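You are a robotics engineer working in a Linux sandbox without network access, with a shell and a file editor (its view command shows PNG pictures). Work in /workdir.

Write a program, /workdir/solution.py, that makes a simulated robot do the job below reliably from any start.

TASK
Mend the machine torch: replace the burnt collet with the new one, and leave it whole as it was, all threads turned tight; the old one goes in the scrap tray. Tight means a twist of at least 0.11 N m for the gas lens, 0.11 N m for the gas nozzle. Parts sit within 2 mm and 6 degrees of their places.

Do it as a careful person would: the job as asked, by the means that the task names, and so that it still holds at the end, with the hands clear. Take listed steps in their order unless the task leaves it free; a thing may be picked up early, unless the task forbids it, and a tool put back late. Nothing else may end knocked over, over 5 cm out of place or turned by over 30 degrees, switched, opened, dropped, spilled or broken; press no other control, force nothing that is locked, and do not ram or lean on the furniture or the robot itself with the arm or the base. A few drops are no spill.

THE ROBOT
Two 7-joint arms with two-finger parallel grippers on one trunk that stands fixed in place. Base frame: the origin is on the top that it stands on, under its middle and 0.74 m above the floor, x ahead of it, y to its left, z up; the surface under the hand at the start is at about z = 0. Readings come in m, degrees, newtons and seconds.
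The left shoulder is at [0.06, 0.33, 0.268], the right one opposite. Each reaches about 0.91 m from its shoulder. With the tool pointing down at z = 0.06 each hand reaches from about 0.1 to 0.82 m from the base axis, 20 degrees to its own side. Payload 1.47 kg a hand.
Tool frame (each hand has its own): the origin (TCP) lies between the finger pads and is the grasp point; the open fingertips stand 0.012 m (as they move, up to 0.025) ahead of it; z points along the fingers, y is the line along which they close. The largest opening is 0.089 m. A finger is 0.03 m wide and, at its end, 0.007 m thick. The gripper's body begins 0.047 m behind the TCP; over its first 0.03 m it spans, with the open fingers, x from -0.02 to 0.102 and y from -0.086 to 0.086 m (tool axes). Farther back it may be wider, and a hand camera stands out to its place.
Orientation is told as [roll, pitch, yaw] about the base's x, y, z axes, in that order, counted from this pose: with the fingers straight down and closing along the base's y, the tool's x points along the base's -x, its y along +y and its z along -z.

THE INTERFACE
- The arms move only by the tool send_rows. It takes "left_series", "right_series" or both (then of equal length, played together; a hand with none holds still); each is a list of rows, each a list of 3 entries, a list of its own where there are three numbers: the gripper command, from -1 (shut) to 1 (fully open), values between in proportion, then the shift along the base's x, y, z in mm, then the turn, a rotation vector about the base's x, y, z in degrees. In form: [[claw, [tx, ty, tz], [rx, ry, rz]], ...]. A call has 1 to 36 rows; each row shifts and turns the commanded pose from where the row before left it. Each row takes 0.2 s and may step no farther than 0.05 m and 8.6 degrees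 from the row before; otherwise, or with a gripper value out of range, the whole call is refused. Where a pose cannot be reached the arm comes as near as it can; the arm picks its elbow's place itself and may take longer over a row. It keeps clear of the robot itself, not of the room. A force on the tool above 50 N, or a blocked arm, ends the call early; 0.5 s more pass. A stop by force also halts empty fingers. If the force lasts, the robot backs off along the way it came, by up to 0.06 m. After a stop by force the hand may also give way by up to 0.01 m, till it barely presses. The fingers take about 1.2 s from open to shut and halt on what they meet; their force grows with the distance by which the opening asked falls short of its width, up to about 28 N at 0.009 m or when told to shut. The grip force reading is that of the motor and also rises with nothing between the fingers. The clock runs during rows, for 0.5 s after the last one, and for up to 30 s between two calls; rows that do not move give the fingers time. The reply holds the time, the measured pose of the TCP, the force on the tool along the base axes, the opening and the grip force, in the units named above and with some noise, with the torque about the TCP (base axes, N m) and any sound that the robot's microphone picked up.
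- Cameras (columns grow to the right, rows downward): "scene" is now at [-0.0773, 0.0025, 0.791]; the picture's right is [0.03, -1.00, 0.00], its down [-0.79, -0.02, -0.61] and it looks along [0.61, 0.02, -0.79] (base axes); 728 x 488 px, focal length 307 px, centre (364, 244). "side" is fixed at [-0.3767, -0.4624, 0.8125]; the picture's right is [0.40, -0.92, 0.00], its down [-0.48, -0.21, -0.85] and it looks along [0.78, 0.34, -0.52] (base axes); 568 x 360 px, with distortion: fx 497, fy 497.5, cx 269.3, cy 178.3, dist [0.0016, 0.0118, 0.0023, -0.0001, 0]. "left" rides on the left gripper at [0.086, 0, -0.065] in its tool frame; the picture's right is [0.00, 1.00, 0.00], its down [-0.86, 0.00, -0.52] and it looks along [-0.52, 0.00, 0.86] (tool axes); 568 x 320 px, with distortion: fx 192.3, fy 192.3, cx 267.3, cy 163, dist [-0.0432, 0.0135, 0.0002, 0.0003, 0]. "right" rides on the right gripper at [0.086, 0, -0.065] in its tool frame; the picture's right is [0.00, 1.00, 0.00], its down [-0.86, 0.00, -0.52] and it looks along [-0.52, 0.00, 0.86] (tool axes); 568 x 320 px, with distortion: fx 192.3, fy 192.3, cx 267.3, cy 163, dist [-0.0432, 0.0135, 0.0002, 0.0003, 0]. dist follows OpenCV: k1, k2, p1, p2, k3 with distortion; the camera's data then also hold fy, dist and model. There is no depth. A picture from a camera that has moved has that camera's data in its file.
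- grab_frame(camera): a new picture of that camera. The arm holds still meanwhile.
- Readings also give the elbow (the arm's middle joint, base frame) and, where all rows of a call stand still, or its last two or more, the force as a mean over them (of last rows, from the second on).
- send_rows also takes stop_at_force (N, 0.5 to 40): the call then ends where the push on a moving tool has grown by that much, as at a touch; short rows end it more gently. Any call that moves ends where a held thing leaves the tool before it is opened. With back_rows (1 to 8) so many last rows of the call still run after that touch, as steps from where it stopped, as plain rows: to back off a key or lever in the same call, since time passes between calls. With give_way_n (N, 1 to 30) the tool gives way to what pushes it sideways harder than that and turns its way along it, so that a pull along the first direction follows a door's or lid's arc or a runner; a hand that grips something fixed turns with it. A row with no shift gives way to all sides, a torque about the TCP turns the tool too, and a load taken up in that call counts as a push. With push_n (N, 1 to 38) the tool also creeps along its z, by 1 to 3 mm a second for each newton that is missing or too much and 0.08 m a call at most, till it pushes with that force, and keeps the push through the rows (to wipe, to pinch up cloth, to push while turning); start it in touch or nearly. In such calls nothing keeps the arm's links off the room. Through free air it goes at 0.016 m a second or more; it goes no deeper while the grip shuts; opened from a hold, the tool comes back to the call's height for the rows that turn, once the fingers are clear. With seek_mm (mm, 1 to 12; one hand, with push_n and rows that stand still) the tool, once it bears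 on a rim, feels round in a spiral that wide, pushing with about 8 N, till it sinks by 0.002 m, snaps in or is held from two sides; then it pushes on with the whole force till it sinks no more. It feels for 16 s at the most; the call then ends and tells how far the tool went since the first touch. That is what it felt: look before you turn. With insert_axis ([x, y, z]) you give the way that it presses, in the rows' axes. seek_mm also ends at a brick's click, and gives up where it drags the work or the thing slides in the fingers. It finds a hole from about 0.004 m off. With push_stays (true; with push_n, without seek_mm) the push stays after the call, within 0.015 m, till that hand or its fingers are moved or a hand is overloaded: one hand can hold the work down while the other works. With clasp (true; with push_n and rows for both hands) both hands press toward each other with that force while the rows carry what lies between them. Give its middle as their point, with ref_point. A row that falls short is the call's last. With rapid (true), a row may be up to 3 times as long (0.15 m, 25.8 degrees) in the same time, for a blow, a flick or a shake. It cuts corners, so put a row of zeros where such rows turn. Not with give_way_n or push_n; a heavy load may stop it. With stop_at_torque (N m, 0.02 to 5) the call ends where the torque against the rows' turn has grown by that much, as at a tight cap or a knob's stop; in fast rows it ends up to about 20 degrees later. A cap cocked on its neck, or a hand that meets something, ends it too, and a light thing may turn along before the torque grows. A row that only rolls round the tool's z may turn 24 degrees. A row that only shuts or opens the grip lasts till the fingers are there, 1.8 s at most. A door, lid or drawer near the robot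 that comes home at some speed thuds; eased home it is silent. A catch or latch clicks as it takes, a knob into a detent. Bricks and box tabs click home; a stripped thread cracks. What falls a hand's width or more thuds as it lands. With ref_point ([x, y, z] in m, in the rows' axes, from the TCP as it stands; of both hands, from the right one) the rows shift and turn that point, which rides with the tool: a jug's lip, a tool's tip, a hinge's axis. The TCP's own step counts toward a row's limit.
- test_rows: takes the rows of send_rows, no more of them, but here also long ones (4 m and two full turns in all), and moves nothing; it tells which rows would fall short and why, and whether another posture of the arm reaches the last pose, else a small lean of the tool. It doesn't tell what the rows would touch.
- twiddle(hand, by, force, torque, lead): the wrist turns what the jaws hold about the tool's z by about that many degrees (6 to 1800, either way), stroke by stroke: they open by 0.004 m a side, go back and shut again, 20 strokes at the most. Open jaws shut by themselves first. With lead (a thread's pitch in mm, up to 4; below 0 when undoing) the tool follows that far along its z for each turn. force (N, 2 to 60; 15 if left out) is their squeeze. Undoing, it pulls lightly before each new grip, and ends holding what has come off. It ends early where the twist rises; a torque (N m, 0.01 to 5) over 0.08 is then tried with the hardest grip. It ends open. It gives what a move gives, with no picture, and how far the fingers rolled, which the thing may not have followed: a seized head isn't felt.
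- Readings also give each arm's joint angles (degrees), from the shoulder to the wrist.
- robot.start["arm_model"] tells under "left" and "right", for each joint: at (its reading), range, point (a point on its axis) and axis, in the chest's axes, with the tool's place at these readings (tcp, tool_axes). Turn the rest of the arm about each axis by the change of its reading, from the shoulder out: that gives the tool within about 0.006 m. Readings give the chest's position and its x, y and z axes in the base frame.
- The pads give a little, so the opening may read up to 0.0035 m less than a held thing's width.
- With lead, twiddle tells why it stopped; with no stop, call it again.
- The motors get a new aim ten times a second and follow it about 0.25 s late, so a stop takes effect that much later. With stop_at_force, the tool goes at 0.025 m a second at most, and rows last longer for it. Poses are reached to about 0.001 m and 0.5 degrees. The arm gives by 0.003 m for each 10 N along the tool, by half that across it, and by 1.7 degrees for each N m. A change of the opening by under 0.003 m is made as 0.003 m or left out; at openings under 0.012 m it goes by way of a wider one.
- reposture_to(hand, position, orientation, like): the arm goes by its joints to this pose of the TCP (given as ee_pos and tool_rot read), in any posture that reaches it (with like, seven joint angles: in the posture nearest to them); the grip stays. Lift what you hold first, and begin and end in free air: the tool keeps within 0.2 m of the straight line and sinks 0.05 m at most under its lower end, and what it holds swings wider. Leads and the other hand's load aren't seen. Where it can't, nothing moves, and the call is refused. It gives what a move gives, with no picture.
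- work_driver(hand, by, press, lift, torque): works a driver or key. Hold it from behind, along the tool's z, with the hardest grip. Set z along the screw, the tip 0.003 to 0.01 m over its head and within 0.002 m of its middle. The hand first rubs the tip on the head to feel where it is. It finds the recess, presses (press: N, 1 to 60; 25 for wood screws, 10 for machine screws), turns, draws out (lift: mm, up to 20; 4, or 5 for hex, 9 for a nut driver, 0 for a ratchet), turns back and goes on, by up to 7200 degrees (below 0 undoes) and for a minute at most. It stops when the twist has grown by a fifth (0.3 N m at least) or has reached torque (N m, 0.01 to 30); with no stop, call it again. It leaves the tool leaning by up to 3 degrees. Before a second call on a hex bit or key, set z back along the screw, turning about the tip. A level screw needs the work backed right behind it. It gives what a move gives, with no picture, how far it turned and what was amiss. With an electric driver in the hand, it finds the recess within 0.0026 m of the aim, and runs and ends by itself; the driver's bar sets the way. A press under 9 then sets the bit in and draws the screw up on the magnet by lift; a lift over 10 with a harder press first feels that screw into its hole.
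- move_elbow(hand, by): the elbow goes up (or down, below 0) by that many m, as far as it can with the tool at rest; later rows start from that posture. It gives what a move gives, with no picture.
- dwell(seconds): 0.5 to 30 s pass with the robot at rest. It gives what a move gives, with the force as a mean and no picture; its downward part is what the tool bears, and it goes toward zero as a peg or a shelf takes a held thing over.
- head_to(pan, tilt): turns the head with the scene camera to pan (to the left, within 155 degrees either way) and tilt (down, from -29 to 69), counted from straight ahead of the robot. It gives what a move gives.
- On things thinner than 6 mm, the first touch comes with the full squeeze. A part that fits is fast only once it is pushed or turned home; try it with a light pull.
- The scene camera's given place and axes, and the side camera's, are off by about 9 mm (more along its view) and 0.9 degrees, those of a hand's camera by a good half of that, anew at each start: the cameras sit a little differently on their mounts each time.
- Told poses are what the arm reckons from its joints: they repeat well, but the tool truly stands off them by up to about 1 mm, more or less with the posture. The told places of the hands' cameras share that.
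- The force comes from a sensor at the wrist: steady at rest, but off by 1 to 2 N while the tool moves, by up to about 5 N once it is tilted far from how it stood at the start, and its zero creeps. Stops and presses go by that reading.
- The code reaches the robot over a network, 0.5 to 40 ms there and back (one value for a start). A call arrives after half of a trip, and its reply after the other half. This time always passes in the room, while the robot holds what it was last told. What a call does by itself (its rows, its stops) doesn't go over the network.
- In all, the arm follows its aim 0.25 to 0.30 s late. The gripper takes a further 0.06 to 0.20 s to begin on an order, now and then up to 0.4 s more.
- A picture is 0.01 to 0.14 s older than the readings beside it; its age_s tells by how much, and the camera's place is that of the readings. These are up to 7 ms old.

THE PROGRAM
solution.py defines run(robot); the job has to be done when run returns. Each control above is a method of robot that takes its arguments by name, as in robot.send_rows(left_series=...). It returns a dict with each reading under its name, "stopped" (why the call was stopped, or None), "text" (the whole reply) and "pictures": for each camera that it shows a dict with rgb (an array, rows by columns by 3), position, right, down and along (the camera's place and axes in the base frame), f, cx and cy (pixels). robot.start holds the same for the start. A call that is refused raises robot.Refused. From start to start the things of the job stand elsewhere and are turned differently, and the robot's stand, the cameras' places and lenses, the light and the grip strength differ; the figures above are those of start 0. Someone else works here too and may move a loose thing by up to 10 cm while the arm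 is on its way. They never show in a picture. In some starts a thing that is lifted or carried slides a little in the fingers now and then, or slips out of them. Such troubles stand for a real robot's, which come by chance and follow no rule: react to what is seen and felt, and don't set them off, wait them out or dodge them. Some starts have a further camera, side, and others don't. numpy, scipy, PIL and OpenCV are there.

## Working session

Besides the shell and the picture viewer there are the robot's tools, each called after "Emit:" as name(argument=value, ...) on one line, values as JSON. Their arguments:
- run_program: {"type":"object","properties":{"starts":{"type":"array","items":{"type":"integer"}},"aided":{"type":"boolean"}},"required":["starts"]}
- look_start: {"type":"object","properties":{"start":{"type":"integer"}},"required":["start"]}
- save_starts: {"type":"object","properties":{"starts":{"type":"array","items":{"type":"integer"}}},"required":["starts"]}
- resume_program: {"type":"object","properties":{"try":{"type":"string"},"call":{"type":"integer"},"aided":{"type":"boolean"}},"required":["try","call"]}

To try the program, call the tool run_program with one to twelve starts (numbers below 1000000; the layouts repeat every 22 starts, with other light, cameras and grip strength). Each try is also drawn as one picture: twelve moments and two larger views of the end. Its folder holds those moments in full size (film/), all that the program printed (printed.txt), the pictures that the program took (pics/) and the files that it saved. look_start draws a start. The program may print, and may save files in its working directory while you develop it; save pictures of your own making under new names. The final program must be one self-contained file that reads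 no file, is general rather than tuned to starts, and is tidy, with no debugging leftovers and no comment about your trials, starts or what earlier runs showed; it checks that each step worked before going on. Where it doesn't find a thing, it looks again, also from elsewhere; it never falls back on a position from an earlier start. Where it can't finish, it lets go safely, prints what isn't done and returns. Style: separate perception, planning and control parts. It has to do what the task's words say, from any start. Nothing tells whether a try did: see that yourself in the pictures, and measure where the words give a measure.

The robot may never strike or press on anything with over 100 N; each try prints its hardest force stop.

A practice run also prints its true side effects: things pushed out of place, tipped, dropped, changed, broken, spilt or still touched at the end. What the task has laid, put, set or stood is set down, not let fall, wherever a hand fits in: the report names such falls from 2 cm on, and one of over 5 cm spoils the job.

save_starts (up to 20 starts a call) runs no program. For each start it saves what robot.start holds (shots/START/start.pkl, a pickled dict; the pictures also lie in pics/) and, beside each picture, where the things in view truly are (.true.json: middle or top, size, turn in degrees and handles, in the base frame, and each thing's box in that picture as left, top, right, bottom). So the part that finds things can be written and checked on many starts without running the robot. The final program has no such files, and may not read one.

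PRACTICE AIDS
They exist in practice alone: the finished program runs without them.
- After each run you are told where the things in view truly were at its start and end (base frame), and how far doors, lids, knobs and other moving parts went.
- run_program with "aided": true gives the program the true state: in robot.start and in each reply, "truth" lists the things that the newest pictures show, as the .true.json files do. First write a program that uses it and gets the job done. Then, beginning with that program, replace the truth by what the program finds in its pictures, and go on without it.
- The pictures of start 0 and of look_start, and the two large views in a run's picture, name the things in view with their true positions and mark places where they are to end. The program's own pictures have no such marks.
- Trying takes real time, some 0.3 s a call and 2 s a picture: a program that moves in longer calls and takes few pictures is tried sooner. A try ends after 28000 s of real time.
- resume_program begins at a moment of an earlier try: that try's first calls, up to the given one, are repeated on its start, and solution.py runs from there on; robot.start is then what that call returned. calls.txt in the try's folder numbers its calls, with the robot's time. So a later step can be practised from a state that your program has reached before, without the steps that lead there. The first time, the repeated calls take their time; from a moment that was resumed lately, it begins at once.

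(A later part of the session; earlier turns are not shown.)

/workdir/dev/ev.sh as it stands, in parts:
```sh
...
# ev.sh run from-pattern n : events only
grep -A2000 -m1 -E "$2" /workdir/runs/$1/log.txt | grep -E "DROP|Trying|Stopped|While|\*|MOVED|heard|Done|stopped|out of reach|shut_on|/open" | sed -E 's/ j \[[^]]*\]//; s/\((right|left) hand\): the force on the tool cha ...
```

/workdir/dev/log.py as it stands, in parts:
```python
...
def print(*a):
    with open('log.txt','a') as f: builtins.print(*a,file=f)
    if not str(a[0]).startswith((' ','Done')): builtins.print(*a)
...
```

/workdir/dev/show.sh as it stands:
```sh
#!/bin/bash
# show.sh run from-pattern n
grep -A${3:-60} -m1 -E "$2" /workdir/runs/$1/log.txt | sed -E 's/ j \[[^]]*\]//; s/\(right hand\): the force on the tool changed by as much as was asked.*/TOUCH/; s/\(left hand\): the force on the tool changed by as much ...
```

Emit:
run_program(starts=[812,813,814,815,816,817,818,819,820,821,822,823], aided=true)

```text
start 812: the program ran to its end; ended at 558 s after 336 calls; force stops 0; side effects: none; picture: runs/036_start812/film.png
truly, at the start (base frame, m): insulator ring middle [0.65, -0.025, 0.088], turned 0.0 degrees; new collet middle [0.564, 0.025, 0.016], turned -105.0 degrees; wire guide middle [0.684, -0.025, 0.12], turned 0.0 degrees; gas lens middle [0.65, -0.025, 0.112], turned 0.0 degrees; gas nozzle middle [0.65, -0.025, 0.118], turned 0.0 degrees; scrap top [0.44, 0.1, 0.004], turned 0.0 degrees; slotted block middle [0.45, -0.175, 0.014], turned 9.0 degrees; spares holder middle [0.46, -0.02, 0.015], turned 0.0 degrees; scrap tray middle [0.44, 0.1, 0.013], turned 0.0 degrees
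truly, at the end (base frame, m): new collet middle [0.65, -0.025, 0.102], turned -104.0 degrees; wire guide middle [0.683, -0.025, 0.12], turned 0.0 degrees; gas lens middle [0.65, -0.025, 0.112], turned 6.0 degrees; gas nozzle middle [0.65, -0.025, 0.118], turned 8.0 degrees; scrap top [0.44, 0.1, 0.004], turned 0.0 degrees

start 813: the program ran to its end; ended at 589 s after 337 calls; force stops 0; side effects: none; picture: runs/036_start813/film.png
truly, at the start (base frame, m): insulator ring middle [0.6, -0.025, 0.088], turned 0.0 degrees; new collet middle [0.472, -0.122, 0.016], turned -47.0 degrees; wire guide middle [0.634, -0.025, 0.12], turned 0.0 degrees; gas lens middle [0.6, -0.025, 0.112], turned 0.0 degrees; gas nozzle middle [0.6, -0.025, 0.118], turned 0.0 degrees; scrap top [0.39, 0.1, 0.004], turned 0.0 degrees; slotted block middle [0.4, -0.175, 0.014], turned 9.0 degrees; spares holder middle [0.41, -0.02, 0.015], turned 0.0 degrees; scrap tray middle [0.39, 0.1, 0.013], turned 0.0 degrees; leaflet middle [0.625, 0.282, 0.133], turned -7.0 degrees
truly, at the end (base frame, m): insulator ring middle [0.6, -0.025, 0.088], turned 0.0 degrees; new collet middle [0.6, -0.025, 0.102], turned -37.0 degrees; wire guide middle [0.634, -0.025, 0.12], turned 0.0 degrees; gas lens middle [0.6, -0.025, 0.112], turned 3.0 degrees; gas nozzle middle [0.6, -0.025, 0.118], turned 5.0 degrees; scrap top [0.39, 0.1, 0.004], turned 0.0 degrees

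start 814: the program ran to its end; ended at 592 s after 355 calls; force stops 0; side effects: none; picture: runs/036_start814/film.png
truly, at the start (base frame, m): insulator ring middle [0.6, -0.075, 0.088], turned 0.0 degrees; new collet middle [0.429, -0.155, 0.016], turned -41.0 degrees; wire guide middle [0.634, -0.075, 0.12], turned 0.0 degrees; gas nozzle middle [0.6, -0.075, 0.118], turned 0.0 degrees; scrap top [0.39, 0.05, 0.004], turned 0.0 degrees; scrap tray middle [0.39, 0.05, 0.013], turned 0.0 degrees; slotted block middle [0.4, -0.225, 0.014], turned 9.0 degrees; leaflet middle [0.598, 0.224, 0.133], turned 1.0 degrees; spares holder middle [0.41, -0.07, 0.015], turned 0.0 degrees
truly, at the end (base frame, m): insulator ring middle [0.6, -0.075, 0.088], turned 0.0 degrees; new collet middle [0.6, -0.075, 0.102], turned -118.0 degrees; wire guide middle [0.634, -0.075, 0.12], turned 0.0 degrees; gas nozzle middle [0.6, -0.075, 0.118], turned 9.0 degrees; burnt collet middle [0.389, 0.05, 0.02], turned -27.0 degrees; scrap top [0.39, 0.05, 0.004], turned 0.0 degrees

start 815: the program ran to its end; ended at 576 s after 341 calls; force stops 0; side effects: none; picture: runs/036_start815/film.png
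truly, at the start (base frame, m): insulator ring middle [0.65, -0.075, 0.088], turned 0.0 degrees; new collet middle [0.554, 0.008, 0.016], turned -46.0 degrees; wire guide middle [0.684, -0.075, 0.12], turned 0.0 degrees; gas nozzle middle [0.65, -0.075, 0.118], turned 0.0 degrees; scrap top [0.44, 0.05, 0.004], turned 0.0 degrees; scrap tray middle [0.44, 0.05, 0.013], turned 0.0 degrees; spares holder middle [0.46, -0.07, 0.015], turned 0.0 degrees; slotted block middle [0.45, -0.225, 0.014], turned 9.0 degrees
truly, at the end (base frame, m): insulator ring middle [0.65, -0.075, 0.088], turned 0.0 degrees; new collet middle [0.65, -0.075, 0.102], turned -77.0 degrees; wire guide middle [0.684, -0.075, 0.12], turned 0.0 degrees; gas nozzle middle [0.65, -0.075, 0.118], turned 10.0 degrees; burnt collet middle [0.44, 0.05, 0.02], turned 60.0 degrees; scrap top [0.44, 0.05, 0.004], turned 0.0 degrees

start 816: the program ran to its end; ended at 552 s after 332 calls; force stops 0; side effects: none; picture: runs/036_start816/film.png
truly, at the start (base frame, m): insulator ring middle [0.225, -0.1, 0.088], turned -90.0 degrees; new collet middle [0.165, 0.004, 0.016], turned -131.0 degrees; wire guide middle [0.225, -0.134, 0.12], turned -90.0 degrees; gas lens middle [0.225, -0.1, 0.112], turned -90.0 degrees; gas nozzle middle [0.225, -0.1, 0.118], turned -90.0 degrees; scrap top [0.35, 0.11, 0.004], turned -90.0 degrees; scrap tray middle [0.35, 0.11, 0.013], turned -90.0 degrees; leaflet middle [0.542, -0.099, 0.133], turned -84.0 degrees; spares holder middle [0.23, 0.09, 0.015], turned -90.0 degrees
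truly, at the end (base frame, m): insulator ring middle [0.225, -0.1, 0.088], turned -90.0 degrees; new collet middle [0.225, -0.1, 0.102], turned -69.0 degrees; wire guide middle [0.225, -0.134, 0.12], turned -90.0 degrees; gas nozzle middle [0.225, -0.1, 0.118], turned -78.0 degrees; burnt collet middle [0.351, 0.11, 0.02], turned 13.0 degrees; scrap top [0.35, 0.11, 0.004], turned -90.0 degrees

start 817: the program ran to its end; ended at 572 s after 336 calls; force stops 0; side effects: none; picture: runs/036_start817/film.png
truly, at the start (base frame, m): insulator ring middle [0.65, -0.025, 0.088], turned 0.0 degrees; new collet middle [0.608, 0.09, 0.016], turned -17.0 degrees; wire guide middle [0.684, -0.025, 0.12], turned 0.0 degrees; gas nozzle middle [0.65, -0.025, 0.118], turned 0.0 degrees; scrap top [0.44, 0.1, 0.004], turned 0.0 degrees; scrap tray middle [0.44, 0.1, 0.013], turned 0.0 degrees; slotted block middle [0.45, -0.175, 0.014], turned 9.0 degrees; spares holder middle [0.46, -0.02, 0.015], turned 0.0 degrees
truly, at the end (base frame, m): insulator ring middle [0.65, -0.025, 0.088], turned 0.0 degrees; new collet middle [0.65, -0.025, 0.102], turned -15.0 degrees; wire guide middle [0.684, -0.025, 0.12], turned 0.0 degrees; gas nozzle middle [0.65, -0.025, 0.118], turned 11.0 degrees; burnt collet middle [0.44, 0.1, 0.02], turned 55.0 degrees; scrap top [0.44, 0.1, 0.004], turned 0.0 degrees

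start 818: the program ran to its end; ended at 578 s after 338 calls; force stops 0; side effects: none; picture: runs/036_start818/film.png
truly, at the start (base frame, m): insulator ring middle [0.65, -0.075, 0.088], turned 0.0 degrees; new collet middle [0.614, 0.036, 0.016], turned -58.0 degrees; wire guide middle [0.684, -0.075, 0.12], turned 0.0 degrees; gas nozzle middle [0.65, -0.075, 0.118], turned 0.0 degrees; scrap top [0.44, 0.05, 0.004], turned 0.0 degrees; slotted block middle [0.45, -0.225, 0.014], turned 9.0 degrees; spares holder middle [0.46, -0.07, 0.015], turned 0.0 degrees; scrap tray middle [0.44, 0.05, 0.013], turned 0.0 degrees
truly, at the end (base frame, m): new collet middle [0.65, -0.075, 0.102], turned -38.0 degrees; wire guide middle [0.684, -0.075, 0.12], turned 0.0 degrees; gas nozzle middle [0.65, -0.075, 0.118], turned 7.0 degrees; scrap top [0.44, 0.05, 0.004], turned 0.0 degrees

start 819: the program ran to its end; ended at 591 s after 332 calls; force stops 0; side effects: none; picture: runs/036_start819/film.png
truly, at the start (base frame, m): insulator ring middle [0.225, -0.1, 0.088], turned -90.0 degrees; new collet middle [0.104, -0.02, 0.016], turned -130.0 degrees; pointed tungsten electrode middle [0.225, -0.1, 0.118], turned -90.0 degrees; wire guide middle [0.225, -0.134, 0.12], turned -90.0 degrees; gas nozzle middle [0.225, -0.1, 0.118], turned -90.0 degrees; scrap top [0.35, 0.11, 0.004], turned -90.0 degrees; scrap tray middle [0.35, 0.11, 0.013], turned -90.0 degrees; leaflet middle [0.538, -0.236, 0.133], turned -93.0 degrees; spares holder middle [0.23, 0.09, 0.015], turned -90.0 degrees; slotted block middle [0.075, 0.1, 0.014], turned -81.0 degrees
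truly, at the end (base frame, m): insulator ring middle [0.225, -0.1, 0.088], turned -90.0 degrees; new collet middle [0.225, -0.1, 0.102], turned 169.0 degrees; wire guide middle [0.225, -0.134, 0.12], turned -90.0 degrees; gas nozzle middle [0.225, -0.1, 0.118], turned -79.0 degrees; burnt collet middle [0.35, 0.11, 0.02], turned -152.0 degrees; scrap top [0.35, 0.11, 0.004], turned -90.0 degrees

start 820: the program ran to its end; ended at 580 s after 332 calls; force stops 0; side effects: none; picture: runs/036_start820/film.png
truly, at the start (base frame, m): new collet middle [0.603, 0.129, 0.016], turned 155.0 degrees; wire guide middle [0.684, -0.025, 0.12], turned 0.0 degrees; gas nozzle middle [0.65, -0.025, 0.118], turned 0.0 degrees; scrap top [0.477, 0.068, 0.004], turned -178.0 degrees; scrap tray middle [0.477, 0.068, 0.013], turned -178.0 degrees; spares holder middle [0.46, -0.02, 0.015], turned 0.0 degrees; slotted block middle [0.45, -0.175, 0.014], turned 9.0 degrees
truly, at the end (base frame, m): new collet middle [0.65, -0.025, 0.102], turned 143.0 degrees; wire guide middle [0.684, -0.025, 0.12], turned 0.0 degrees; gas nozzle middle [0.65, -0.025, 0.118], turned 7.0 degrees; burnt collet middle [0.476, 0.068, 0.02], turned 62.0 degrees; scrap top [0.477, 0.068, 0.004], turned -178.0 degrees

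start 821: the program ran to its end; ended at 597 s after 342 calls; force stops 0; side effects: none; picture: runs/036_start821/film.png
truly, at the start (base frame, m): insulator ring middle [0.6, -0.075, 0.088], turned 0.0 degrees; new collet middle [0.324, -0.145, 0.016], turned -155.0 degrees; wire guide middle [0.634, -0.075, 0.12], turned 0.0 degrees; gas nozzle middle [0.6, -0.075, 0.118], turned 0.0 degrees; scrap top [0.39, 0.05, 0.004], turned 0.0 degrees; scrap tray middle [0.39, 0.05, 0.013], turned 0.0 degrees; spares holder middle [0.41, -0.07, 0.015], turned 0.0 degrees; slotted block middle [0.4, -0.225, 0.014], turned 9.0 degrees
truly, at the end (base frame, m): insulator ring middle [0.6, -0.075, 0.088], turned 0.0 degrees; new collet middle [0.6, -0.075, 0.102], turned 146.0 degrees; wire guide middle [0.633, -0.075, 0.12], turned 0.0 degrees; gas nozzle middle [0.6, -0.075, 0.118], turned 11.0 degrees; burnt collet middle [0.391, 0.05, 0.02], turned 70.0 degrees; scrap top [0.39, 0.05, 0.004], turned 0.0 degrees

start 822: the program ran to its end; ended at 599 s after 332 calls; force stops 0; side effects: none; picture: runs/036_start822/film.png
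truly, at the start (base frame, m): insulator ring middle [0.65, -0.025, 0.088], turned 0.0 degrees; new collet middle [0.53, -0.085, 0.016], turned -106.0 degrees; wire guide middle [0.684, -0.025, 0.12], turned 0.0 degrees; gas nozzle middle [0.65, -0.025, 0.118], turned 0.0 degrees; scrap top [0.44, 0.1, 0.004], turned 0.0 degrees; slotted block middle [0.45, -0.175, 0.014], turned 9.0 degrees; scrap tray middle [0.44, 0.1, 0.013], turned 0.0 degrees; spares holder middle [0.46, -0.02, 0.015], turned 0.0 degrees
truly, at the end (base frame, m): insulator ring middle [0.65, -0.025, 0.088], turned 0.0 degrees; new collet middle [0.65, -0.025, 0.102], turned -179.0 degrees; wire guide middle [0.684, -0.025, 0.12], turned 1.0 degrees; gas nozzle middle [0.65, -0.025, 0.118], turned 9.0 degrees; burnt collet middle [0.44, 0.099, 0.02], turned 60.0 degrees; scrap top [0.44, 0.1, 0.004], turned 0.0 degrees

start 823: the program ran to its end; ended at 578 s after 336 calls; force stops 0; side effects: none; picture: runs/036_start823/film.png
truly, at the start (base frame, m): insulator ring middle [0.407, -0.371, 0.088], turned -45.0 degrees; new collet middle [0.396, -0.262, 0.016], turned 32.0 degrees; wire guide middle [0.43, -0.395, 0.12], turned -45.0 degrees; gas nozzle middle [0.407, -0.371, 0.118], turned -45.0 degrees; scrap top [0.346, -0.134, 0.004], turned -45.0 degrees; spares holder middle [0.276, -0.233, 0.015], turned -45.0 degrees; slotted block middle [0.159, -0.336, 0.014], turned -36.0 degrees; scrap tray middle [0.346, -0.134, 0.013], turned -45.0 degrees; leaflet middle [0.684, -0.272, 0.133], turned -53.0 degrees
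truly, at the end (base frame, m): insulator ring middle [0.407, -0.371, 0.088], turned -45.0 degrees; new collet middle [0.406, -0.371, 0.102], turned -58.0 degrees; wire guide middle [0.43, -0.395, 0.12], turned -45.0 degrees; gas nozzle middle [0.407, -0.371, 0.118], turned -47.0 degrees; burnt collet middle [0.347, -0.135, 0.02], turned 1.0 degrees; scrap top [0.347, -0.134, 0.004], turned -45.0 degrees
```

```bash
cd /workdir; for d in runs/02[0-9]_* runs/03[356]_*; do n=$(grep -c "left the fingers" $d/printed.txt); dr=$(grep -c "^DROP" $d/printed.txt); [ $dr = 0 ] && echo -n "${d#runs/}:$n "; done | sed 's/_start/-/g'; echo; grep -l "MOVED" runs/03[56]*/log.txt | wc -l; grep -h "MOVED" runs/03[56]*/log.txt | grep -E "tray|holder|block|new collet|leaflet" | grep -v "0.102" | cut -c1-140 | head -40
```

```text
020-300:0 020-301:0 020-302:0 020-303:0 020-304:0 020-305:0 020-306:0 020-307:0 020-308:0 020-309:0 020-310:0 020-317:0 021-1:0 022-396:0 022-398:0 022-399:2 022-400:0 022-401:0 022-402:0 022-405:0 022-410:0 022-411:0 022-412:0 022-413:0 022-415:0 023-399:0 023-401:1 023-413:0 023-415:0 024-509:1 026-505:0 028-600:2 028-601:1 028-602:1 028-603:2 028-604:0 028-605:2 028-606:1 028-607:0 028-608:0 028-609:0 028-610:0 028-611:0 029-601:2 029-602:0 029-603:0 029-606:0 029-612:0 029-613:0 029-614:0 029-615:1 029-616:1 029-617:1 029-618:3 029-619:0 033-720:0 033-721:4 035-800:0 035-801:0 035-802:0 035-803:0 035-804:0 035-805:0 035-806:0 035-807:1 035-808:0 035-809:0 035-810:0 035-811:0 036-812:0 036-813:0 036-814:0 036-815:0 036-816:0 036-817:0 036-818:0 036-819:0 036-820:0 036-821:0 036-822:0 036-823:0 
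0
```

```bash
cd /workdir && ls runs/035_start807 | head -5; grep -c "ERR" runs/035_start807/log.txt runs/029_start618/log.txt runs/028_start600/log.txt; for d in runs/02[0-9]_* runs/03[0-9]_*; do [ -f $d/log.txt ] && grep -h "MOVED" $d/log.txt | grep -E "tray|holder|block|new collet|leaflet" | grep -v "0.102" | sed "s#^#${d#runs/}#"; done | cut -c1-140 | head -40
```

```text
calls.txt
film
film.png
log.txt
pics
runs/035_start807/log.txt:40
runs/029_start618/log.txt:46
runs/028_start600/log.txt:46
024_start502   MOVED slotted block [0.4, -0.175, 0.014] [0.398, -0.178, 0.014] 7.0 0
024_start506   MOVED leaflet [0.598, 0.224, 0.133] [0.599, 0.227, 0.133] 1.0 0
025_start520   MOVED new collet [0.327, -0.181, 0.016] [0.331, -0.205, 0.005] 110.0 85
027_start505   MOVED leaflet [0.625, 0.282, 0.133] [0.625, 0.286, 0.133] -6.0 0
027_start506   MOVED spares holder [0.41, -0.07, 0.015] [0.411, -0.074, 0.015] -3.0 0
030_start705   MOVED leaflet [0.737, 0.205, 0.133] [0.738, 0.21, 0.133] 4.0 0
030_start707   MOVED new collet [0.608, 0.09, 0.016] [0.623, 0.091, 0.005] -72.0 85
030_start707   MOVED scrap tray [0.44, 0.1, 0.013] [0.443, 0.095, 0.013] 0.0 0
030_start708   MOVED scrap tray [0.44, 0.05, 0.013] [0.425, 0.049, 0.013] 2.0 0
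032_start705   MOVED scrap tray [0.44, 0.05, 0.013] [0.416, 0.053, 0.013] 0.0 0
032_start706   MOVED leaflet [0.542, -0.099, 0.133] [0.55, -0.1, 0.133] -86.0 0
032_start706   MOVED scrap tray [0.35, 0.11, 0.013] [0.343, 0.112, 0.013] -94.0 0
034_start700   MOVED leaflet [0.77, 0.186, 0.133] [0.771, 0.19, 0.133] 3.0 0
034_start702   MOVED new collet [0.564, 0.025, 0.016] [0.573, 0.049, 0.005] 150.0 85
034_start702   MOVED leaflet [0.751, 0.291, 0.133] [0.752, 0.294, 0.133] 10.0 0
034_start702   MOVED leaflet [0.752, 0.294, 0.133] [0.753, 0.3, 0.133] 8.0 0
034_start711   MOVED new collet [0.558, -0.083, 0.028] [0.564, -0.065, 0.017] -178.0 85
034_start711   MOVED new collet [0.564, -0.065, 0.017] [0.566, -0.08, 0.017] -144.0 85
034_start711   MOVED new collet [0.566, -0.08, 0.017] [0.571, -0.093, 0.017] -133.0 85
034_start711   MOVED new collet [0.571, -0.093, 0.017] [0.581, -0.104, 0.017] -115.0 85
034_start712   MOVED leaflet [0.773, 0.198, 0.133] [0.773, 0.202, 0.133] 15.0 0
034_start732   MOVED new collet [0.603, 0.129, 0.016] [0.554, 0.121, 0.005] -146.0 85
```

```bash
cd /workdir
python3 -c "
import numpy as np
r=np.random.default_rng(5)
s=r.choice(np.arange(1000,999999),96,replace=False)
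for k in range(8): print(s[12*k:12*k+12].tolist(), (s[12*k:12*k+12]%22).tolist())"
```

```text
[19498, 54872, 307150, 187706, 204044, 170376, 528438, 799130, 979457, 571565, 2014, 872289] [6, 4, 8, 2, 16, 8, 20, 2, 17, 5, 12, 11]
[362137, 797838, 671054, 228081, 154062, 2198, 771179, 506877, 191776, 628363, 435481, 46226] [17, 8, 10, 7, 18, 20, 13, 19, 2, 21, 13, 4]
[493499, 844331, 870179, 666160, 282934, 335809, 750453, 383952, 515763, 808057, 178531, 409030] [17, 15, 13, 0, 14, 1, 11, 8, 17, 19, 1, 6]
[778336, 437217, 65147, 974144, 663225, 295664, 263955, 469339, 325609, 967489, 449088, 959086] [20, 11, 5, 6, 13, 6, 21, 13, 9, 17, 2, 18]
[320461, 520027, 999100, 149886, 707763, 23628, 281727, 119665, 698801, 544882, 676972, 123118] [9, 13, 14, 0, 1, 0, 17, 7, 15, 8, 10, 6]
[903559, 278621, 630547, 38820, 556009, 236278, 236957, 503844, 291269, 879726, 374514, 931346] [19, 13, 5, 12, 3, 20, 17, 0, 11, 12, 8, 20]
[679470, 131919, 895516, 235258, 149654, 341697, 272165, 652667, 146857, 49705, 392987, 884013] [0, 7, 6, 12, 10, 15, 3, 15, 7, 7, 1, 9]
[507558, 799977, 116607, 61738, 800074, 317128, 286490, 579956, 60644, 897719, 805121, 806390] [18, 13, 7, 6, 0, 20, 6, 14, 12, 9, 9, 2]
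```

Emit:
run_program(starts=[19498,54872,307150,187706,204044,170376,528438,799130,979457,571565,2014,872289], aided=true)

```text
start 19498: the program ran to its end; ended at 759 s after 429 calls; force stops 0; side effects: none; picture: runs/037_start19498/film.png
truly, at the start (base frame, m): insulator ring middle [0.65, -0.025, 0.088], turned 0.0 degrees; new collet middle [0.603, 0.129, 0.016], turned 155.0 degrees; wire guide middle [0.684, -0.025, 0.12], turned 0.0 degrees; gas nozzle middle [0.65, -0.025, 0.118], turned 0.0 degrees; scrap top [0.477, 0.068, 0.004], turned -178.0 degrees; scrap tray middle [0.477, 0.068, 0.013], turned -178.0 degrees; slotted block middle [0.45, -0.175, 0.014], turned 9.0 degrees; spares holder middle [0.46, -0.02, 0.015], turned 0.0 degrees; leaflet middle [0.785, 0.288, 0.133], turned 5.0 degrees
truly, at the end (base frame, m): insulator ring middle [0.65, -0.025, 0.088], turned 0.0 degrees; new collet middle [0.603, 0.129, 0.016], turned 155.0 degrees; wire guide middle [0.48, -0.198, 0.018], turned 85.0 degrees; gas nozzle middle [0.65, -0.025, 0.118], turned 0.0 degrees; scrap top [0.477, 0.068, 0.004], turned -178.0 degrees
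Trying again, since the wire guide has left the fingers.
Trying again, since the wire guide has left the fingers.
Stopped, since the wire guide is nowhere to be seen.
Not done: take the wire guide off.
Not done: unscrew the gas nozzle.
Not done: unscrew the gas lens.
Not done: pull the electrode out.
Not done: put the burnt collet in the scrap tray.
Not done: fit the new collet.
Not done: fit the electrode.
Not done: screw the gas lens on.
Not done: screw the gas nozzle on.
Not done: fit the wire guide.

start 54872: the program ran to its end; ended at 826 s after 474 calls; force stops 0; side effects: none; picture: runs/037_start54872/film.png
truly, at the start (base frame, m): insulator ring middle [0.65, -0.075, 0.088], turned 0.0 degrees; new collet middle [0.614, 0.036, 0.016], turned -58.0 degrees; wire guide middle [0.684, -0.075, 0.12], turned 0.0 degrees; gas nozzle middle [0.65, -0.075, 0.118], turned 0.0 degrees; scrap top [0.44, 0.05, 0.004], turned 0.0 degrees; scrap tray middle [0.44, 0.05, 0.013], turned 0.0 degrees; spares holder middle [0.46, -0.07, 0.015], turned 0.0 degrees; slotted block middle [0.45, -0.225, 0.014], turned 9.0 degrees
truly, at the end (base frame, m): insulator ring middle [0.65, -0.075, 0.088], turned 0.0 degrees; new collet middle [0.65, -0.075, 0.102], turned -67.0 degrees; wire guide middle [0.684, -0.075, 0.12], turned 0.0 degrees; gas nozzle middle [0.65, -0.075, 0.118], turned 9.0 degrees; burnt collet middle [0.441, 0.05, 0.02], turned 62.0 degrees; scrap top [0.44, 0.05, 0.004], turned 0.0 degrees
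Trying again, since the new collet has left the fingers.
Trying again, since the new collet has left the fingers.
Trying again, since the gas lens has left the fingers.

start 307150: the program ran to its end; ended at 587 s after 333 calls; force stops 0; side effects: none; picture: runs/037_start307150/film.png
truly, at the start (base frame, m): insulator ring middle [0.65, -0.025, 0.088], turned 0.0 degrees; new collet middle [0.53, -0.085, 0.016], turned -106.0 degrees; wire guide middle [0.684, -0.025, 0.12], turned 0.0 degrees; gas nozzle middle [0.65, -0.025, 0.118], turned 0.0 degrees; scrap top [0.44, 0.1, 0.004], turned 0.0 degrees; slotted block middle [0.45, -0.175, 0.014], turned 9.0 degrees; spares holder middle [0.46, -0.02, 0.015], turned 0.0 degrees; scrap tray middle [0.44, 0.1, 0.013], turned 0.0 degrees
truly, at the end (base frame, m): insulator ring middle [0.65, -0.025, 0.088], turned 0.0 degrees; new collet middle [0.65, -0.025, 0.102], turned -150.0 degrees; wire guide middle [0.683, -0.025, 0.12], turned 0.0 degrees; gas nozzle middle [0.65, -0.025, 0.118], turned 10.0 degrees; burnt collet middle [0.44, 0.1, 0.02], turned 61.0 degrees; scrap top [0.44, 0.1, 0.004], turned 0.0 degrees

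start 187706: the program ran to its end; ended at 967 s after 541 calls; force stops 0; side effects: none; picture: runs/037_start187706/film.png
truly, at the start (base frame, m): insulator ring middle [0.225, -0.1, 0.088], turned -90.0 degrees; new collet middle [0.165, 0.004, 0.016], turned -131.0 degrees; pointed tungsten electrode middle [0.225, -0.1, 0.118], turned -90.0 degrees; wire guide middle [0.225, -0.134, 0.12], turned -90.0 degrees; gas nozzle middle [0.225, -0.1, 0.118], turned -90.0 degrees; scrap top [0.35, 0.11, 0.004], turned -90.0 degrees; scrap tray middle [0.35, 0.11, 0.013], turned -90.0 degrees; leaflet middle [0.542, -0.099, 0.133], turned -84.0 degrees; spares holder middle [0.23, 0.09, 0.015], turned -90.0 degrees
truly, at the end (base frame, m): insulator ring middle [0.225, -0.1, 0.088], turned -90.0 degrees; new collet middle [0.225, -0.1, 0.102], turned -159.0 degrees; wire guide middle [0.225, -0.134, 0.12], turned -89.0 degrees; gas nozzle middle [0.225, -0.1, 0.118], turned -103.0 degrees; burnt collet middle [0.35, 0.11, 0.02], turned -151.0 degrees; scrap top [0.35, 0.11, 0.004], turned -90.0 degrees
Trying again, since the electrode has left the fingers.
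Trying again, since the electrode has left the fingers.
Trying again, since the electrode has not gone home.

start 204044: the program ran to its end; ended at 631 s after 361 calls; force stops 0; side effects: none; picture: runs/037_start204044/film.png
truly, at the start (base frame, m): insulator ring middle [0.65, -0.025, 0.088], turned 0.0 degrees; new collet middle [0.78, 0.123, 0.016], turned 26.0 degrees; wire guide middle [0.684, -0.025, 0.12], turned 0.0 degrees; gas nozzle middle [0.65, -0.025, 0.118], turned 0.0 degrees; scrap top [0.459, 0.073, 0.004], turned 171.0 degrees; slotted block middle [0.45, -0.175, 0.014], turned 9.0 degrees; spares holder middle [0.46, -0.02, 0.015], turned 0.0 degrees; scrap tray middle [0.459, 0.073, 0.013], turned 171.0 degrees
truly, at the end (base frame, m): insulator ring middle [0.65, -0.025, 0.088], turned 0.0 degrees; new collet middle [0.65, -0.025, 0.102], turned 11.0 degrees; wire guide middle [0.684, -0.025, 0.12], turned 0.0 degrees; gas nozzle middle [0.65, -0.025, 0.118], turned 4.0 degrees; burnt collet middle [0.458, 0.073, 0.02], turned 75.0 degrees; scrap top [0.459, 0.073, 0.004], turned 171.0 degrees

start 170376: the program ran to its end; ended at 603 s after 333 calls; force stops 0; side effects: none; picture: runs/037_start170376/film.png
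truly, at the start (base frame, m): new collet middle [0.53, -0.085, 0.016], turned -106.0 degrees; wire guide middle [0.684, -0.025, 0.12], turned 0.0 degrees; gas nozzle middle [0.65, -0.025, 0.118], turned 0.0 degrees; scrap top [0.44, 0.1, 0.004], turned 0.0 degrees; slotted block middle [0.45, -0.175, 0.014], turned 9.0 degrees; spares holder middle [0.46, -0.02, 0.015], turned 0.0 degrees; scrap tray middle [0.44, 0.1, 0.013], turned 0.0 degrees
truly, at the end (base frame, m): new collet middle [0.65, -0.025, 0.102], turned -151.0 degrees; wire guide middle [0.684, -0.025, 0.12], turned 0.0 degrees; gas nozzle middle [0.65, -0.025, 0.118], turned 5.0 degrees; scrap top [0.44, 0.1, 0.004], turned 0.0 degrees

start 528438: the program ran to its end; ended at 1211 s after 647 calls; force stops 0; side effects: none; picture: runs/037_start528438/film.png
truly, at the start (base frame, m): insulator ring middle [0.65, -0.025, 0.088], turned 0.0 degrees; new collet middle [0.564, 0.025, 0.016], turned -105.0 degrees; wire guide middle [0.684, -0.025, 0.12], turned 0.0 degrees; gas nozzle middle [0.65, -0.025, 0.118], turned 0.0 degrees; scrap top [0.44, 0.1, 0.004], turned 0.0 degrees; scrap tray middle [0.44, 0.1, 0.013], turned 0.0 degrees; spares holder middle [0.46, -0.02, 0.015], turned 0.0 degrees; slotted block middle [0.45, -0.175, 0.014], turned 9.0 degrees
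truly, at the end (base frame, m): new collet middle [0.65, -0.025, 0.102], turned -103.0 degrees; pointed tungsten electrode middle [0.65, -0.024, 0.118], turned 46.0 degrees; wire guide middle [0.684, -0.025, 0.12], turned 0.0 degrees; gas nozzle middle [0.65, -0.025, 0.118], turned 6.0 degrees; burnt collet middle [0.439, 0.1, 0.02], turned 71.0 degrees; scrap top [0.44, 0.1, 0.004], turned 0.0 degrees
Trying again, since the electrode has left the fingers.
Trying again, since the electrode has left the fingers.
Trying again, since the electrode had to be pushed into the open.
Trying again, since the electrode had to be pushed into the open.
Trying again, since the electrode has not gone home.

start 799130: the program ran to its end; ended at 676 s after 374 calls; force stops 0; side effects: none; picture: runs/037_start799130/film.png
truly, at the start (base frame, m): insulator ring middle [0.225, -0.1, 0.088], turned -90.0 degrees; new collet middle [0.165, 0.004, 0.016], turned -131.0 degrees; wire guide middle [0.225, -0.134, 0.12], turned -90.0 degrees; gas lens middle [0.225, -0.1, 0.112], turned -90.0 degrees; gas nozzle middle [0.225, -0.1, 0.118], turned -90.0 degrees; scrap top [0.35, 0.11, 0.004], turned -90.0 degrees; scrap tray middle [0.35, 0.11, 0.013], turned -90.0 degrees; leaflet middle [0.542, -0.099, 0.133], turned -84.0 degrees; spares holder middle [0.23, 0.09, 0.015], turned -90.0 degrees
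truly, at the end (base frame, m): insulator ring middle [0.225, -0.1, 0.088], turned -90.0 degrees; new collet middle [0.225, -0.1, 0.102], turned -73.0 degrees; wire guide middle [0.225, -0.134, 0.12], turned -90.0 degrees; gas nozzle middle [0.225, -0.1, 0.118], turned -96.0 degrees; burnt collet middle [0.351, 0.11, 0.02], turned -156.0 degrees; scrap top [0.35, 0.11, 0.004], turned -90.0 degrees
Trying again, since the electrode has left the fingers.

start 979457: the program ran to its end; ended at 658 s after 372 calls; force stops 0; side effects: none; picture: runs/037_start979457/film.png
truly, at the start (base frame, m): insulator ring middle [0.513, 0.265, 0.088], turned 45.0 degrees; new collet middle [0.441, 0.057, 0.016], turned 124.0 degrees; wire guide middle [0.537, 0.289, 0.12], turned 45.0 degrees; gas nozzle middle [0.513, 0.265, 0.118], turned 45.0 degrees; scrap top [0.298, 0.193, 0.004], turned 33.0 degrees; leaflet middle [0.463, 0.548, 0.133], turned 35.0 degrees; spares holder middle [0.375, 0.134, 0.015], turned 45.0 degrees; scrap tray middle [0.298, 0.193, 0.013], turned 33.0 degrees
truly, at the end (base frame, m): insulator ring middle [0.513, 0.265, 0.088], turned 45.0 degrees; new collet middle [0.513, 0.265, 0.102], turned 145.0 degrees; wire guide middle [0.537, 0.289, 0.12], turned 45.0 degrees; gas nozzle middle [0.513, 0.265, 0.118], turned 39.0 degrees; burnt collet middle [0.297, 0.193, 0.02], turned 2.0 degrees; scrap top [0.298, 0.193, 0.004], turned 33.0 degrees; leaflet middle [0.463, 0.548, 0.133], turned 35.0 degrees
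Trying again, since the gas lens has left the fingers.

start 571565: the program ran to its end; ended at 607 s after 330 calls; force stops 0; side effects: none; picture: runs/037_start571565/film.png
truly, at the start (base frame, m): insulator ring middle [0.225, -0.1, 0.088], turned -90.0 degrees; new collet middle [0.104, -0.02, 0.016], turned -130.0 degrees; pointed tungsten electrode middle [0.225, -0.1, 0.118], turned -90.0 degrees; wire guide middle [0.225, -0.134, 0.12], turned -90.0 degrees; gas lens middle [0.225, -0.1, 0.112], turned -90.0 degrees; gas nozzle middle [0.225, -0.1, 0.118], turned -90.0 degrees; scrap top [0.35, 0.11, 0.004], turned -90.0 degrees; scrap tray middle [0.35, 0.11, 0.013], turned -90.0 degrees; leaflet middle [0.538, -0.236, 0.133], turned -93.0 degrees; spares holder middle [0.23, 0.09, 0.015], turned -90.0 degrees
truly, at the end (base frame, m): insulator ring middle [0.225, -0.1, 0.088], turned -90.0 degrees; new collet middle [0.225, -0.1, 0.102], turned 173.0 degrees; wire guide middle [0.225, -0.134, 0.12], turned -90.0 degrees; gas nozzle middle [0.225, -0.1, 0.118], turned -79.0 degrees; burnt collet middle [0.35, 0.11, 0.02], turned -149.0 degrees; scrap top [0.35, 0.11, 0.004], turned -90.0 degrees

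start 2014: the program ran to its end; ended at 567 s after 330 calls; force stops 0; side effects: none; picture: runs/037_start2014/film.png
truly, at the start (base frame, m): insulator ring middle [0.6, -0.075, 0.088], turned 0.0 degrees; new collet middle [0.53, -0.003, 0.016], turned -17.0 degrees; wire guide middle [0.634, -0.075, 0.12], turned 0.0 degrees; gas nozzle middle [0.6, -0.075, 0.118], turned 0.0 degrees; scrap top [0.39, 0.05, 0.004], turned 0.0 degrees; scrap tray middle [0.39, 0.05, 0.013], turned 0.0 degrees; slotted block middle [0.4, -0.225, 0.014], turned 9.0 degrees; spares holder middle [0.41, -0.07, 0.015], turned 0.0 degrees; leaflet middle [0.704, 0.261, 0.133], turned -3.0 degrees
truly, at the end (base frame, m): insulator ring middle [0.6, -0.075, 0.088], turned 0.0 degrees; new collet middle [0.6, -0.075, 0.102], turned -81.0 degrees; wire guide middle [0.634, -0.075, 0.12], turned 0.0 degrees; gas nozzle middle [0.6, -0.075, 0.118], turned 8.0 degrees; burnt collet middle [0.39, 0.049, 0.02], turned 62.0 degrees; scrap top [0.39, 0.05, 0.004], turned 0.0 degrees

start 872289: the program ran to its end; ended at 566 s after 333 calls; force stops 0; side effects: none; picture: runs/037_start872289/film.png
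truly, at the start (base frame, m): insulator ring middle [0.6, -0.025, 0.088], turned 0.0 degrees; new collet middle [0.668, 0.058, 0.016], turned -57.0 degrees; wire guide middle [0.634, -0.025, 0.12], turned 0.0 degrees; gas nozzle middle [0.6, -0.025, 0.118], turned 0.0 degrees; scrap top [0.39, 0.1, 0.004], turned 0.0 degrees; slotted block middle [0.4, -0.175, 0.014], turned 9.0 degrees; scrap tray middle [0.39, 0.1, 0.013], turned 0.0 degrees; spares holder middle [0.41, -0.02, 0.015], turned 0.0 degrees; leaflet middle [0.625, 0.31, 0.133], turned 7.0 degrees
truly, at the end (base frame, m): insulator ring middle [0.6, -0.025, 0.088], turned 0.0 degrees; new collet middle [0.6, -0.025, 0.102], turned 10.0 degrees; wire guide middle [0.633, -0.025, 0.12], turned 0.0 degrees; gas nozzle middle [0.6, -0.025, 0.118], turned 14.0 degrees; scrap top [0.39, 0.1, 0.004], turned 0.0 degrees
```

```bash
cd /workdir && dev/show.sh 037_start19498 "pick/approach/open" 100 200 | grep -v "look_at$" | sed -E 's/ e \[[^]]*\]//; s/ Tz [-0-9.]*//' | head -80
```

```text
      r pick/approach/open 1 t 51.5 p [0.6313, -0.0127, 0.23] r [0.2, 0.1, -46.0] F [0.1, 0.2, 0.0] w 0.0561 
      r travel/go/follow 24 t 56.9 p [0.6933, -0.026, 0.193] r [-0.2, 10.0, 179.6] F [-0.7, 0.1, -0.2] w 0.0561 
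   v008 right approach
   * refine True torch at [ 0.6501 -0.0247  0.    ] yaw -0.6 lean 0.0 ERR [0.1 0.3] cpu 0.1
      r move/go/follow 2 t 58.0 p [0.6925, -0.0252, 0.1891] r [-0.2, 10.0, 179.7] F [0.1, 0.1, -0.3] w 0.0561 
      r pick/feel/follow 15 t 61.5 p [0.6927, -0.0252, 0.1196] r [-0.1, 10.0, 179.7] F [-0.4, 0.2, -0.2] w 0.0561 
      r transfer/pick/shut_on 1 t 62.8 p [0.6927, -0.0253, 0.1197] r [-0.1, 10.0, 179.3] F [-0.3, 0.2, 0.2] w 0.036 
      r pick/feel/follow 6 t 64.6 p [0.6926, -0.0244, 0.1436] r [-0.2, 10.0, 179.3] F [-0.2, 0.2, -1.0] w 0.036 
      r move/go/follow 2 t 65.5 p [0.6921, -0.0248, 0.1619] r [-0.1, 10.0, 179.3] F [-0.7, 0.2, -1.1] w 0.036 
      r travel/go/follow 14 t 68.9 p [0.6432, -0.1846, 0.1164] r [-0.1, 9.9, -179.8] F [-0.3, 0.0, -1.2] w 0.036 
   v009 right carry
   * check_grip None wire guide at [ 0.6474 -0.1845  0.0818] yaw 0.2 lean 0.1 ERR [1.  0.4 0.7] tyaw 1.0 ttilt 0 cpu 0.2
      r put/feel/follow 16 t 72.0 p [0.6439, -0.1848, 0.0563] r [-0.1, 9.9, -179.8] F [0.3, 0.3, -0.3] w 0.0 stopped in row 13 (right hand): the held thing left the tool; the com
Trying again, since the wire guide has left the fingers.
      r transfer/free_hand/open 1 t 73.1 p [0.6438, -0.1847, 0.0562] r [-0.1, 9.9, -179.8] F [0.0, 0.6, -0.2] w 0.012 
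      r free_hand/feel/follow 11 t 75.8 p [0.6438, -0.1848, 0.1064] r [-0.1, 9.9, -179.8] F [-0.5, 0.0, -0.3] w 0.012 
      r travel/go/follow 17 t 79.8 p [0.6579, -0.2748, 0.2295] r [0.0, 0.2, 98.9] F [0.1, 0.0, 0.2] w 0.012 
      r travel/go/follow 17 t 83.8 p [0.7077, -0.1688, 0.2295] r [0.0, -0.1, -166.0] F [0.2, 0.1, -0.2] w 0.012 
      r travel/go/follow 17 t 87.7 p [0.6141, -0.0988, 0.2298] r [-0.1, 0.0, -71.0] F [0.3, 0.2, -0.1] w 0.012 
      r travel/go/follow 29 t 94.2 p [0.6859, -0.2037, 0.1221] r [0.1, -0.2, 98.3] F [0.0, 0.1, 0.0] w 0.012 
      r travel/go/follow 17 t 98.1 p [0.7019, -0.1803, 0.1224] r [0.1, 0.1, -167.0] F [0.1, 0.4, -0.3] w 0.012 
      r travel/go/follow 17 t 102.1 p [0.6771, -0.1667, 0.1224] r [0.1, 0.0, -71.7] F [0.2, -0.1, -0.2] w 0.012 
   * find_part True wire guide at [ 0.6665 -0.1843  0.0127] yaw 4.0 lean 88.1 ERR [-0.  -0.5  0.4] tyaw 0.0 ttilt 89 cpu 9.5
      r pick/approach/open 1 t 120.2 p [0.6771, -0.1666, 0.1224] r [0.0, 0.0, -71.8] F [0.3, -0.1, -0.3] w 0.0561 
      r travel/go/follow 19 t 124.6 p [0.6803, -0.1844, 0.1062] r [-0.3, 0.1, 179.7] F [0.1, 0.2, 0.1] w 0.0561 
   v016 right approach
      r move/go/follow 2 t 125.6 p [0.6803, -0.185, 0.0861] r [-0.3, 0.1, 179.7] F [-0.2, 0.4, 0.1] w 0.0561 
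      r pick/feel/follow 13 t 128.7 p [0.68, -0.1843, 0.0281] r [-0.3, 0.1, 179.7] F [0.1, 0.1, 0.0] w 0.0561 
      r transfer/pick/shut_on 1 t 130.0 p [0.6801, -0.1843, 0.0281] r [-0.3, 0.1, 179.7] F [0.0, 0.2, 0.2] w 0.036 
      r pick/feel/follow 4 t 131.3 p [0.6807, -0.1844, 0.0438] r [-0.3, 0.1, 179.7] F [0.2, 0.0, -0.9] w 0.036 
      r move/go/follow 2 t 132.3 p [0.68, -0.1845, 0.0607] r [-0.3, 0.1, 179.7] F [0.1, -0.5, -0.7] w 0.036 
      r travel/go/follow 19 t 134.4 p [0.5101, -0.1852, 0.0819] r [-0.1, -0.4, -155.4] F [0.3, 0.3, -0.4] w 0.0 stopped in row 8 (right hand): the held thing left the tool; the com
Trying again, since the wire guide has left the fingers.
      r transfer/free_hand/open 1 t 135.5 p [0.5102, -0.1852, 0.0819] r [-0.1, -0.5, -155.4] F [0.3, -0.1, -0.5] w 0.012 
      r free_hand/feel/follow 12 t 138.4 p [0.5098, -0.1853, 0.1318] r [-0.1, -0.5, -155.4] F [-0.3, 0.1, -0.4] w 0.012 
      r travel/go/follow 18 t 142.6 p [0.5308, -0.274, 0.2295] r [-0.2, 0.0, 102.7] F [0.3, -0.1, 0.0] w 0.012 
      r travel/go/follow 17 t 146.6 p [0.5967, -0.1577, 0.2298] r [0.1, -0.2, -162.3] F [0.1, 0.0, -0.1] w 0.012 
      r travel/go/follow 17 t 150.5 p [0.4746, -0.1017, 0.2299] r [0.1, -0.1, -67.4] F [0.3, 0.1, -0.1] w 0.012 
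      r travel/go/follow 29 t 157.4 p [0.5037, -0.206, 0.1291] r [0.0, -0.3, 103.1] F [-0.2, 0.1, -0.2] w 0.012 
      r travel/go/follow 17 t 161.4 p [0.5177, -0.1814, 0.1293] r [0.0, 0.0, -161.9] F [0.4, -0.1, -0.4] w 0.012 
      r travel/go/follow 17 t 165.3 p [0.4919, -0.1702, 0.1296] r [0.2, -0.1, -67.1] F [0.3, 0.4, -0.2] w 0.012 
   * find_part False wire guide cpu 11.1
      r travel/go/follow 30 t 183.4 p [0.6929, -0.2755, 0.2297] r [0.1, -0.1, 98.5] F [0.2, 0.2, -0.2] w 0.012 
      r travel/go/follow 17 t 187.3 p [0.7097, -0.1778, 0.2297] r [0.0, 0.1, -166.6] F [-0.1, 0.4, -0.1] w 0.012 
      r travel/go/follow 17 t 191.3 p [0.6518, -0.0985, 0.2303] r [0.3, 0.0, -71.8] F [-0.2, 0.2, -0.1] w 0.012 
      r travel/go/follow 29 t 197.7 p [0.6831, -0.2041, 0.112] r [0.2, 0.0, 98.4] F [0.1, 0.2, -0.3] w 0.012 
      r travel/go/follow 17 t 201.7 p [0.6987, -0.1805, 0.1116] r [0.2, 0.1, -166.7] F [0.2, -0.3, -0.3] w 0.012 
      r travel/go/follow 17 t 205.7 p [0.6739, -0.1669, 0.1123] r [0.1, -0.2, -71.7] F [0.5, -0.2, 0.0] w 0.012 
   * find_part False wire guide cpu 0.0
      r travel/go/follow 27 t 211.7 p [0.6314, -0.1216, 0.2299] r [-0.1, -0.1, 114.1] F [0.0, 0.3, -0.1] w 0.012 
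      r travel/go/follow 17 t 215.6 p [0.6489, -0.0087, 0.2298] r [-0.3, -0.1, -151.0] F [0.1, -0.4, 0.0] w 0.012 
      r travel/go/follow 17 t 219.6 p [0.5446, 0.038, 0.2297] r [0.1, -0.1, -55.9] F [0.1, 0.0, 0.0] w 0.012 
      r travel/go/follow 29 t 228.6 p [0.6102, -0.0718, 0.142] r [-0.2, -0.1, 113.9] F [-0.1, 0.1, 0.0] w 0.012 
      r travel/go/follow 18 t 232.8 p [0.6548, -0.005, 0.2019] r [0.0, -0.1, -151.0] F [-0.1, -0.1, 0.1] w 0.012 
      r travel/go/follow 19 t 237.1 p [0.5846, -0.022, 0.1119] r [-0.1, 0.0, -55.9] F [0.1, -0.1, 0.0] w 0.012 
   * find_part False wire guide cpu 0.0
      r travel/go/follow 28 t 245.8 p [0.4755, -0.1135, 0.2296] r [-0.3, 0.0, 124.3] F [-0.1, -0.1, -0.2] w 0.012 
      r travel/go/follow 17 t 249.8 p [0.496, 0.0189, 0.23] r [0.0, -0.1, -140.9] F [0.2, 0.0, -0.1] w 0.012 
      r travel/go/follow 17 t 253.8 p [0.3624, 0.0276, 0.2303] r [0.1, 0.2, -45.7] F [-0.4, -0.2, -0.1] w 0.012 
      r travel/go/follow 29 t 262.2 p [0.435, -0.0534, 0.1119] r [0.0, -0.2, 124.4] F [-0.3, -0.4, -0.1] w 0.012 
      r travel/go/follow 17 t 266.2 p [0.4403, -0.0261, 0.112] r [0.0, 0.0, -140.9] F [0.0, -0.1, 0.3] w 0.012 
      r travel/go/follow 17 t 270.2 p [0.4119, -0.024, 0.1119] r [0.2, 0.0, -45.6] F [0.1, 0.0, 0.2] w 0.012 
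   * find_part False wire guide cpu 0.1
      r travel/go/follow 31 t 278.7 p [0.3744, -0.2696, 0.2297] r [-0.2, -0.1, 112.8] F [-0.1, 0.0, 0.2] w 0.012 
      r travel/go/follow 17 t 282.7 p [0.4206, -0.1436, 0.2304] r [0.2, -0.1, -152.1] F [0.2, -0.4, -0.1] w 0.012 
      r travel/go/follow 17 t 286.6 p [0.2911, -0.1085, 0.23] r [-0.1, 0.0, -56.8] F [-0.2, -0.4, 0.2] w 0.012 
      r travel/go/follow 29 t 293.1 p [0.3476, -0.2031, 0.1116] r [0.1, 0.0, 113.1] F [0.0, 0.0, -0.2] w 0.012 
```

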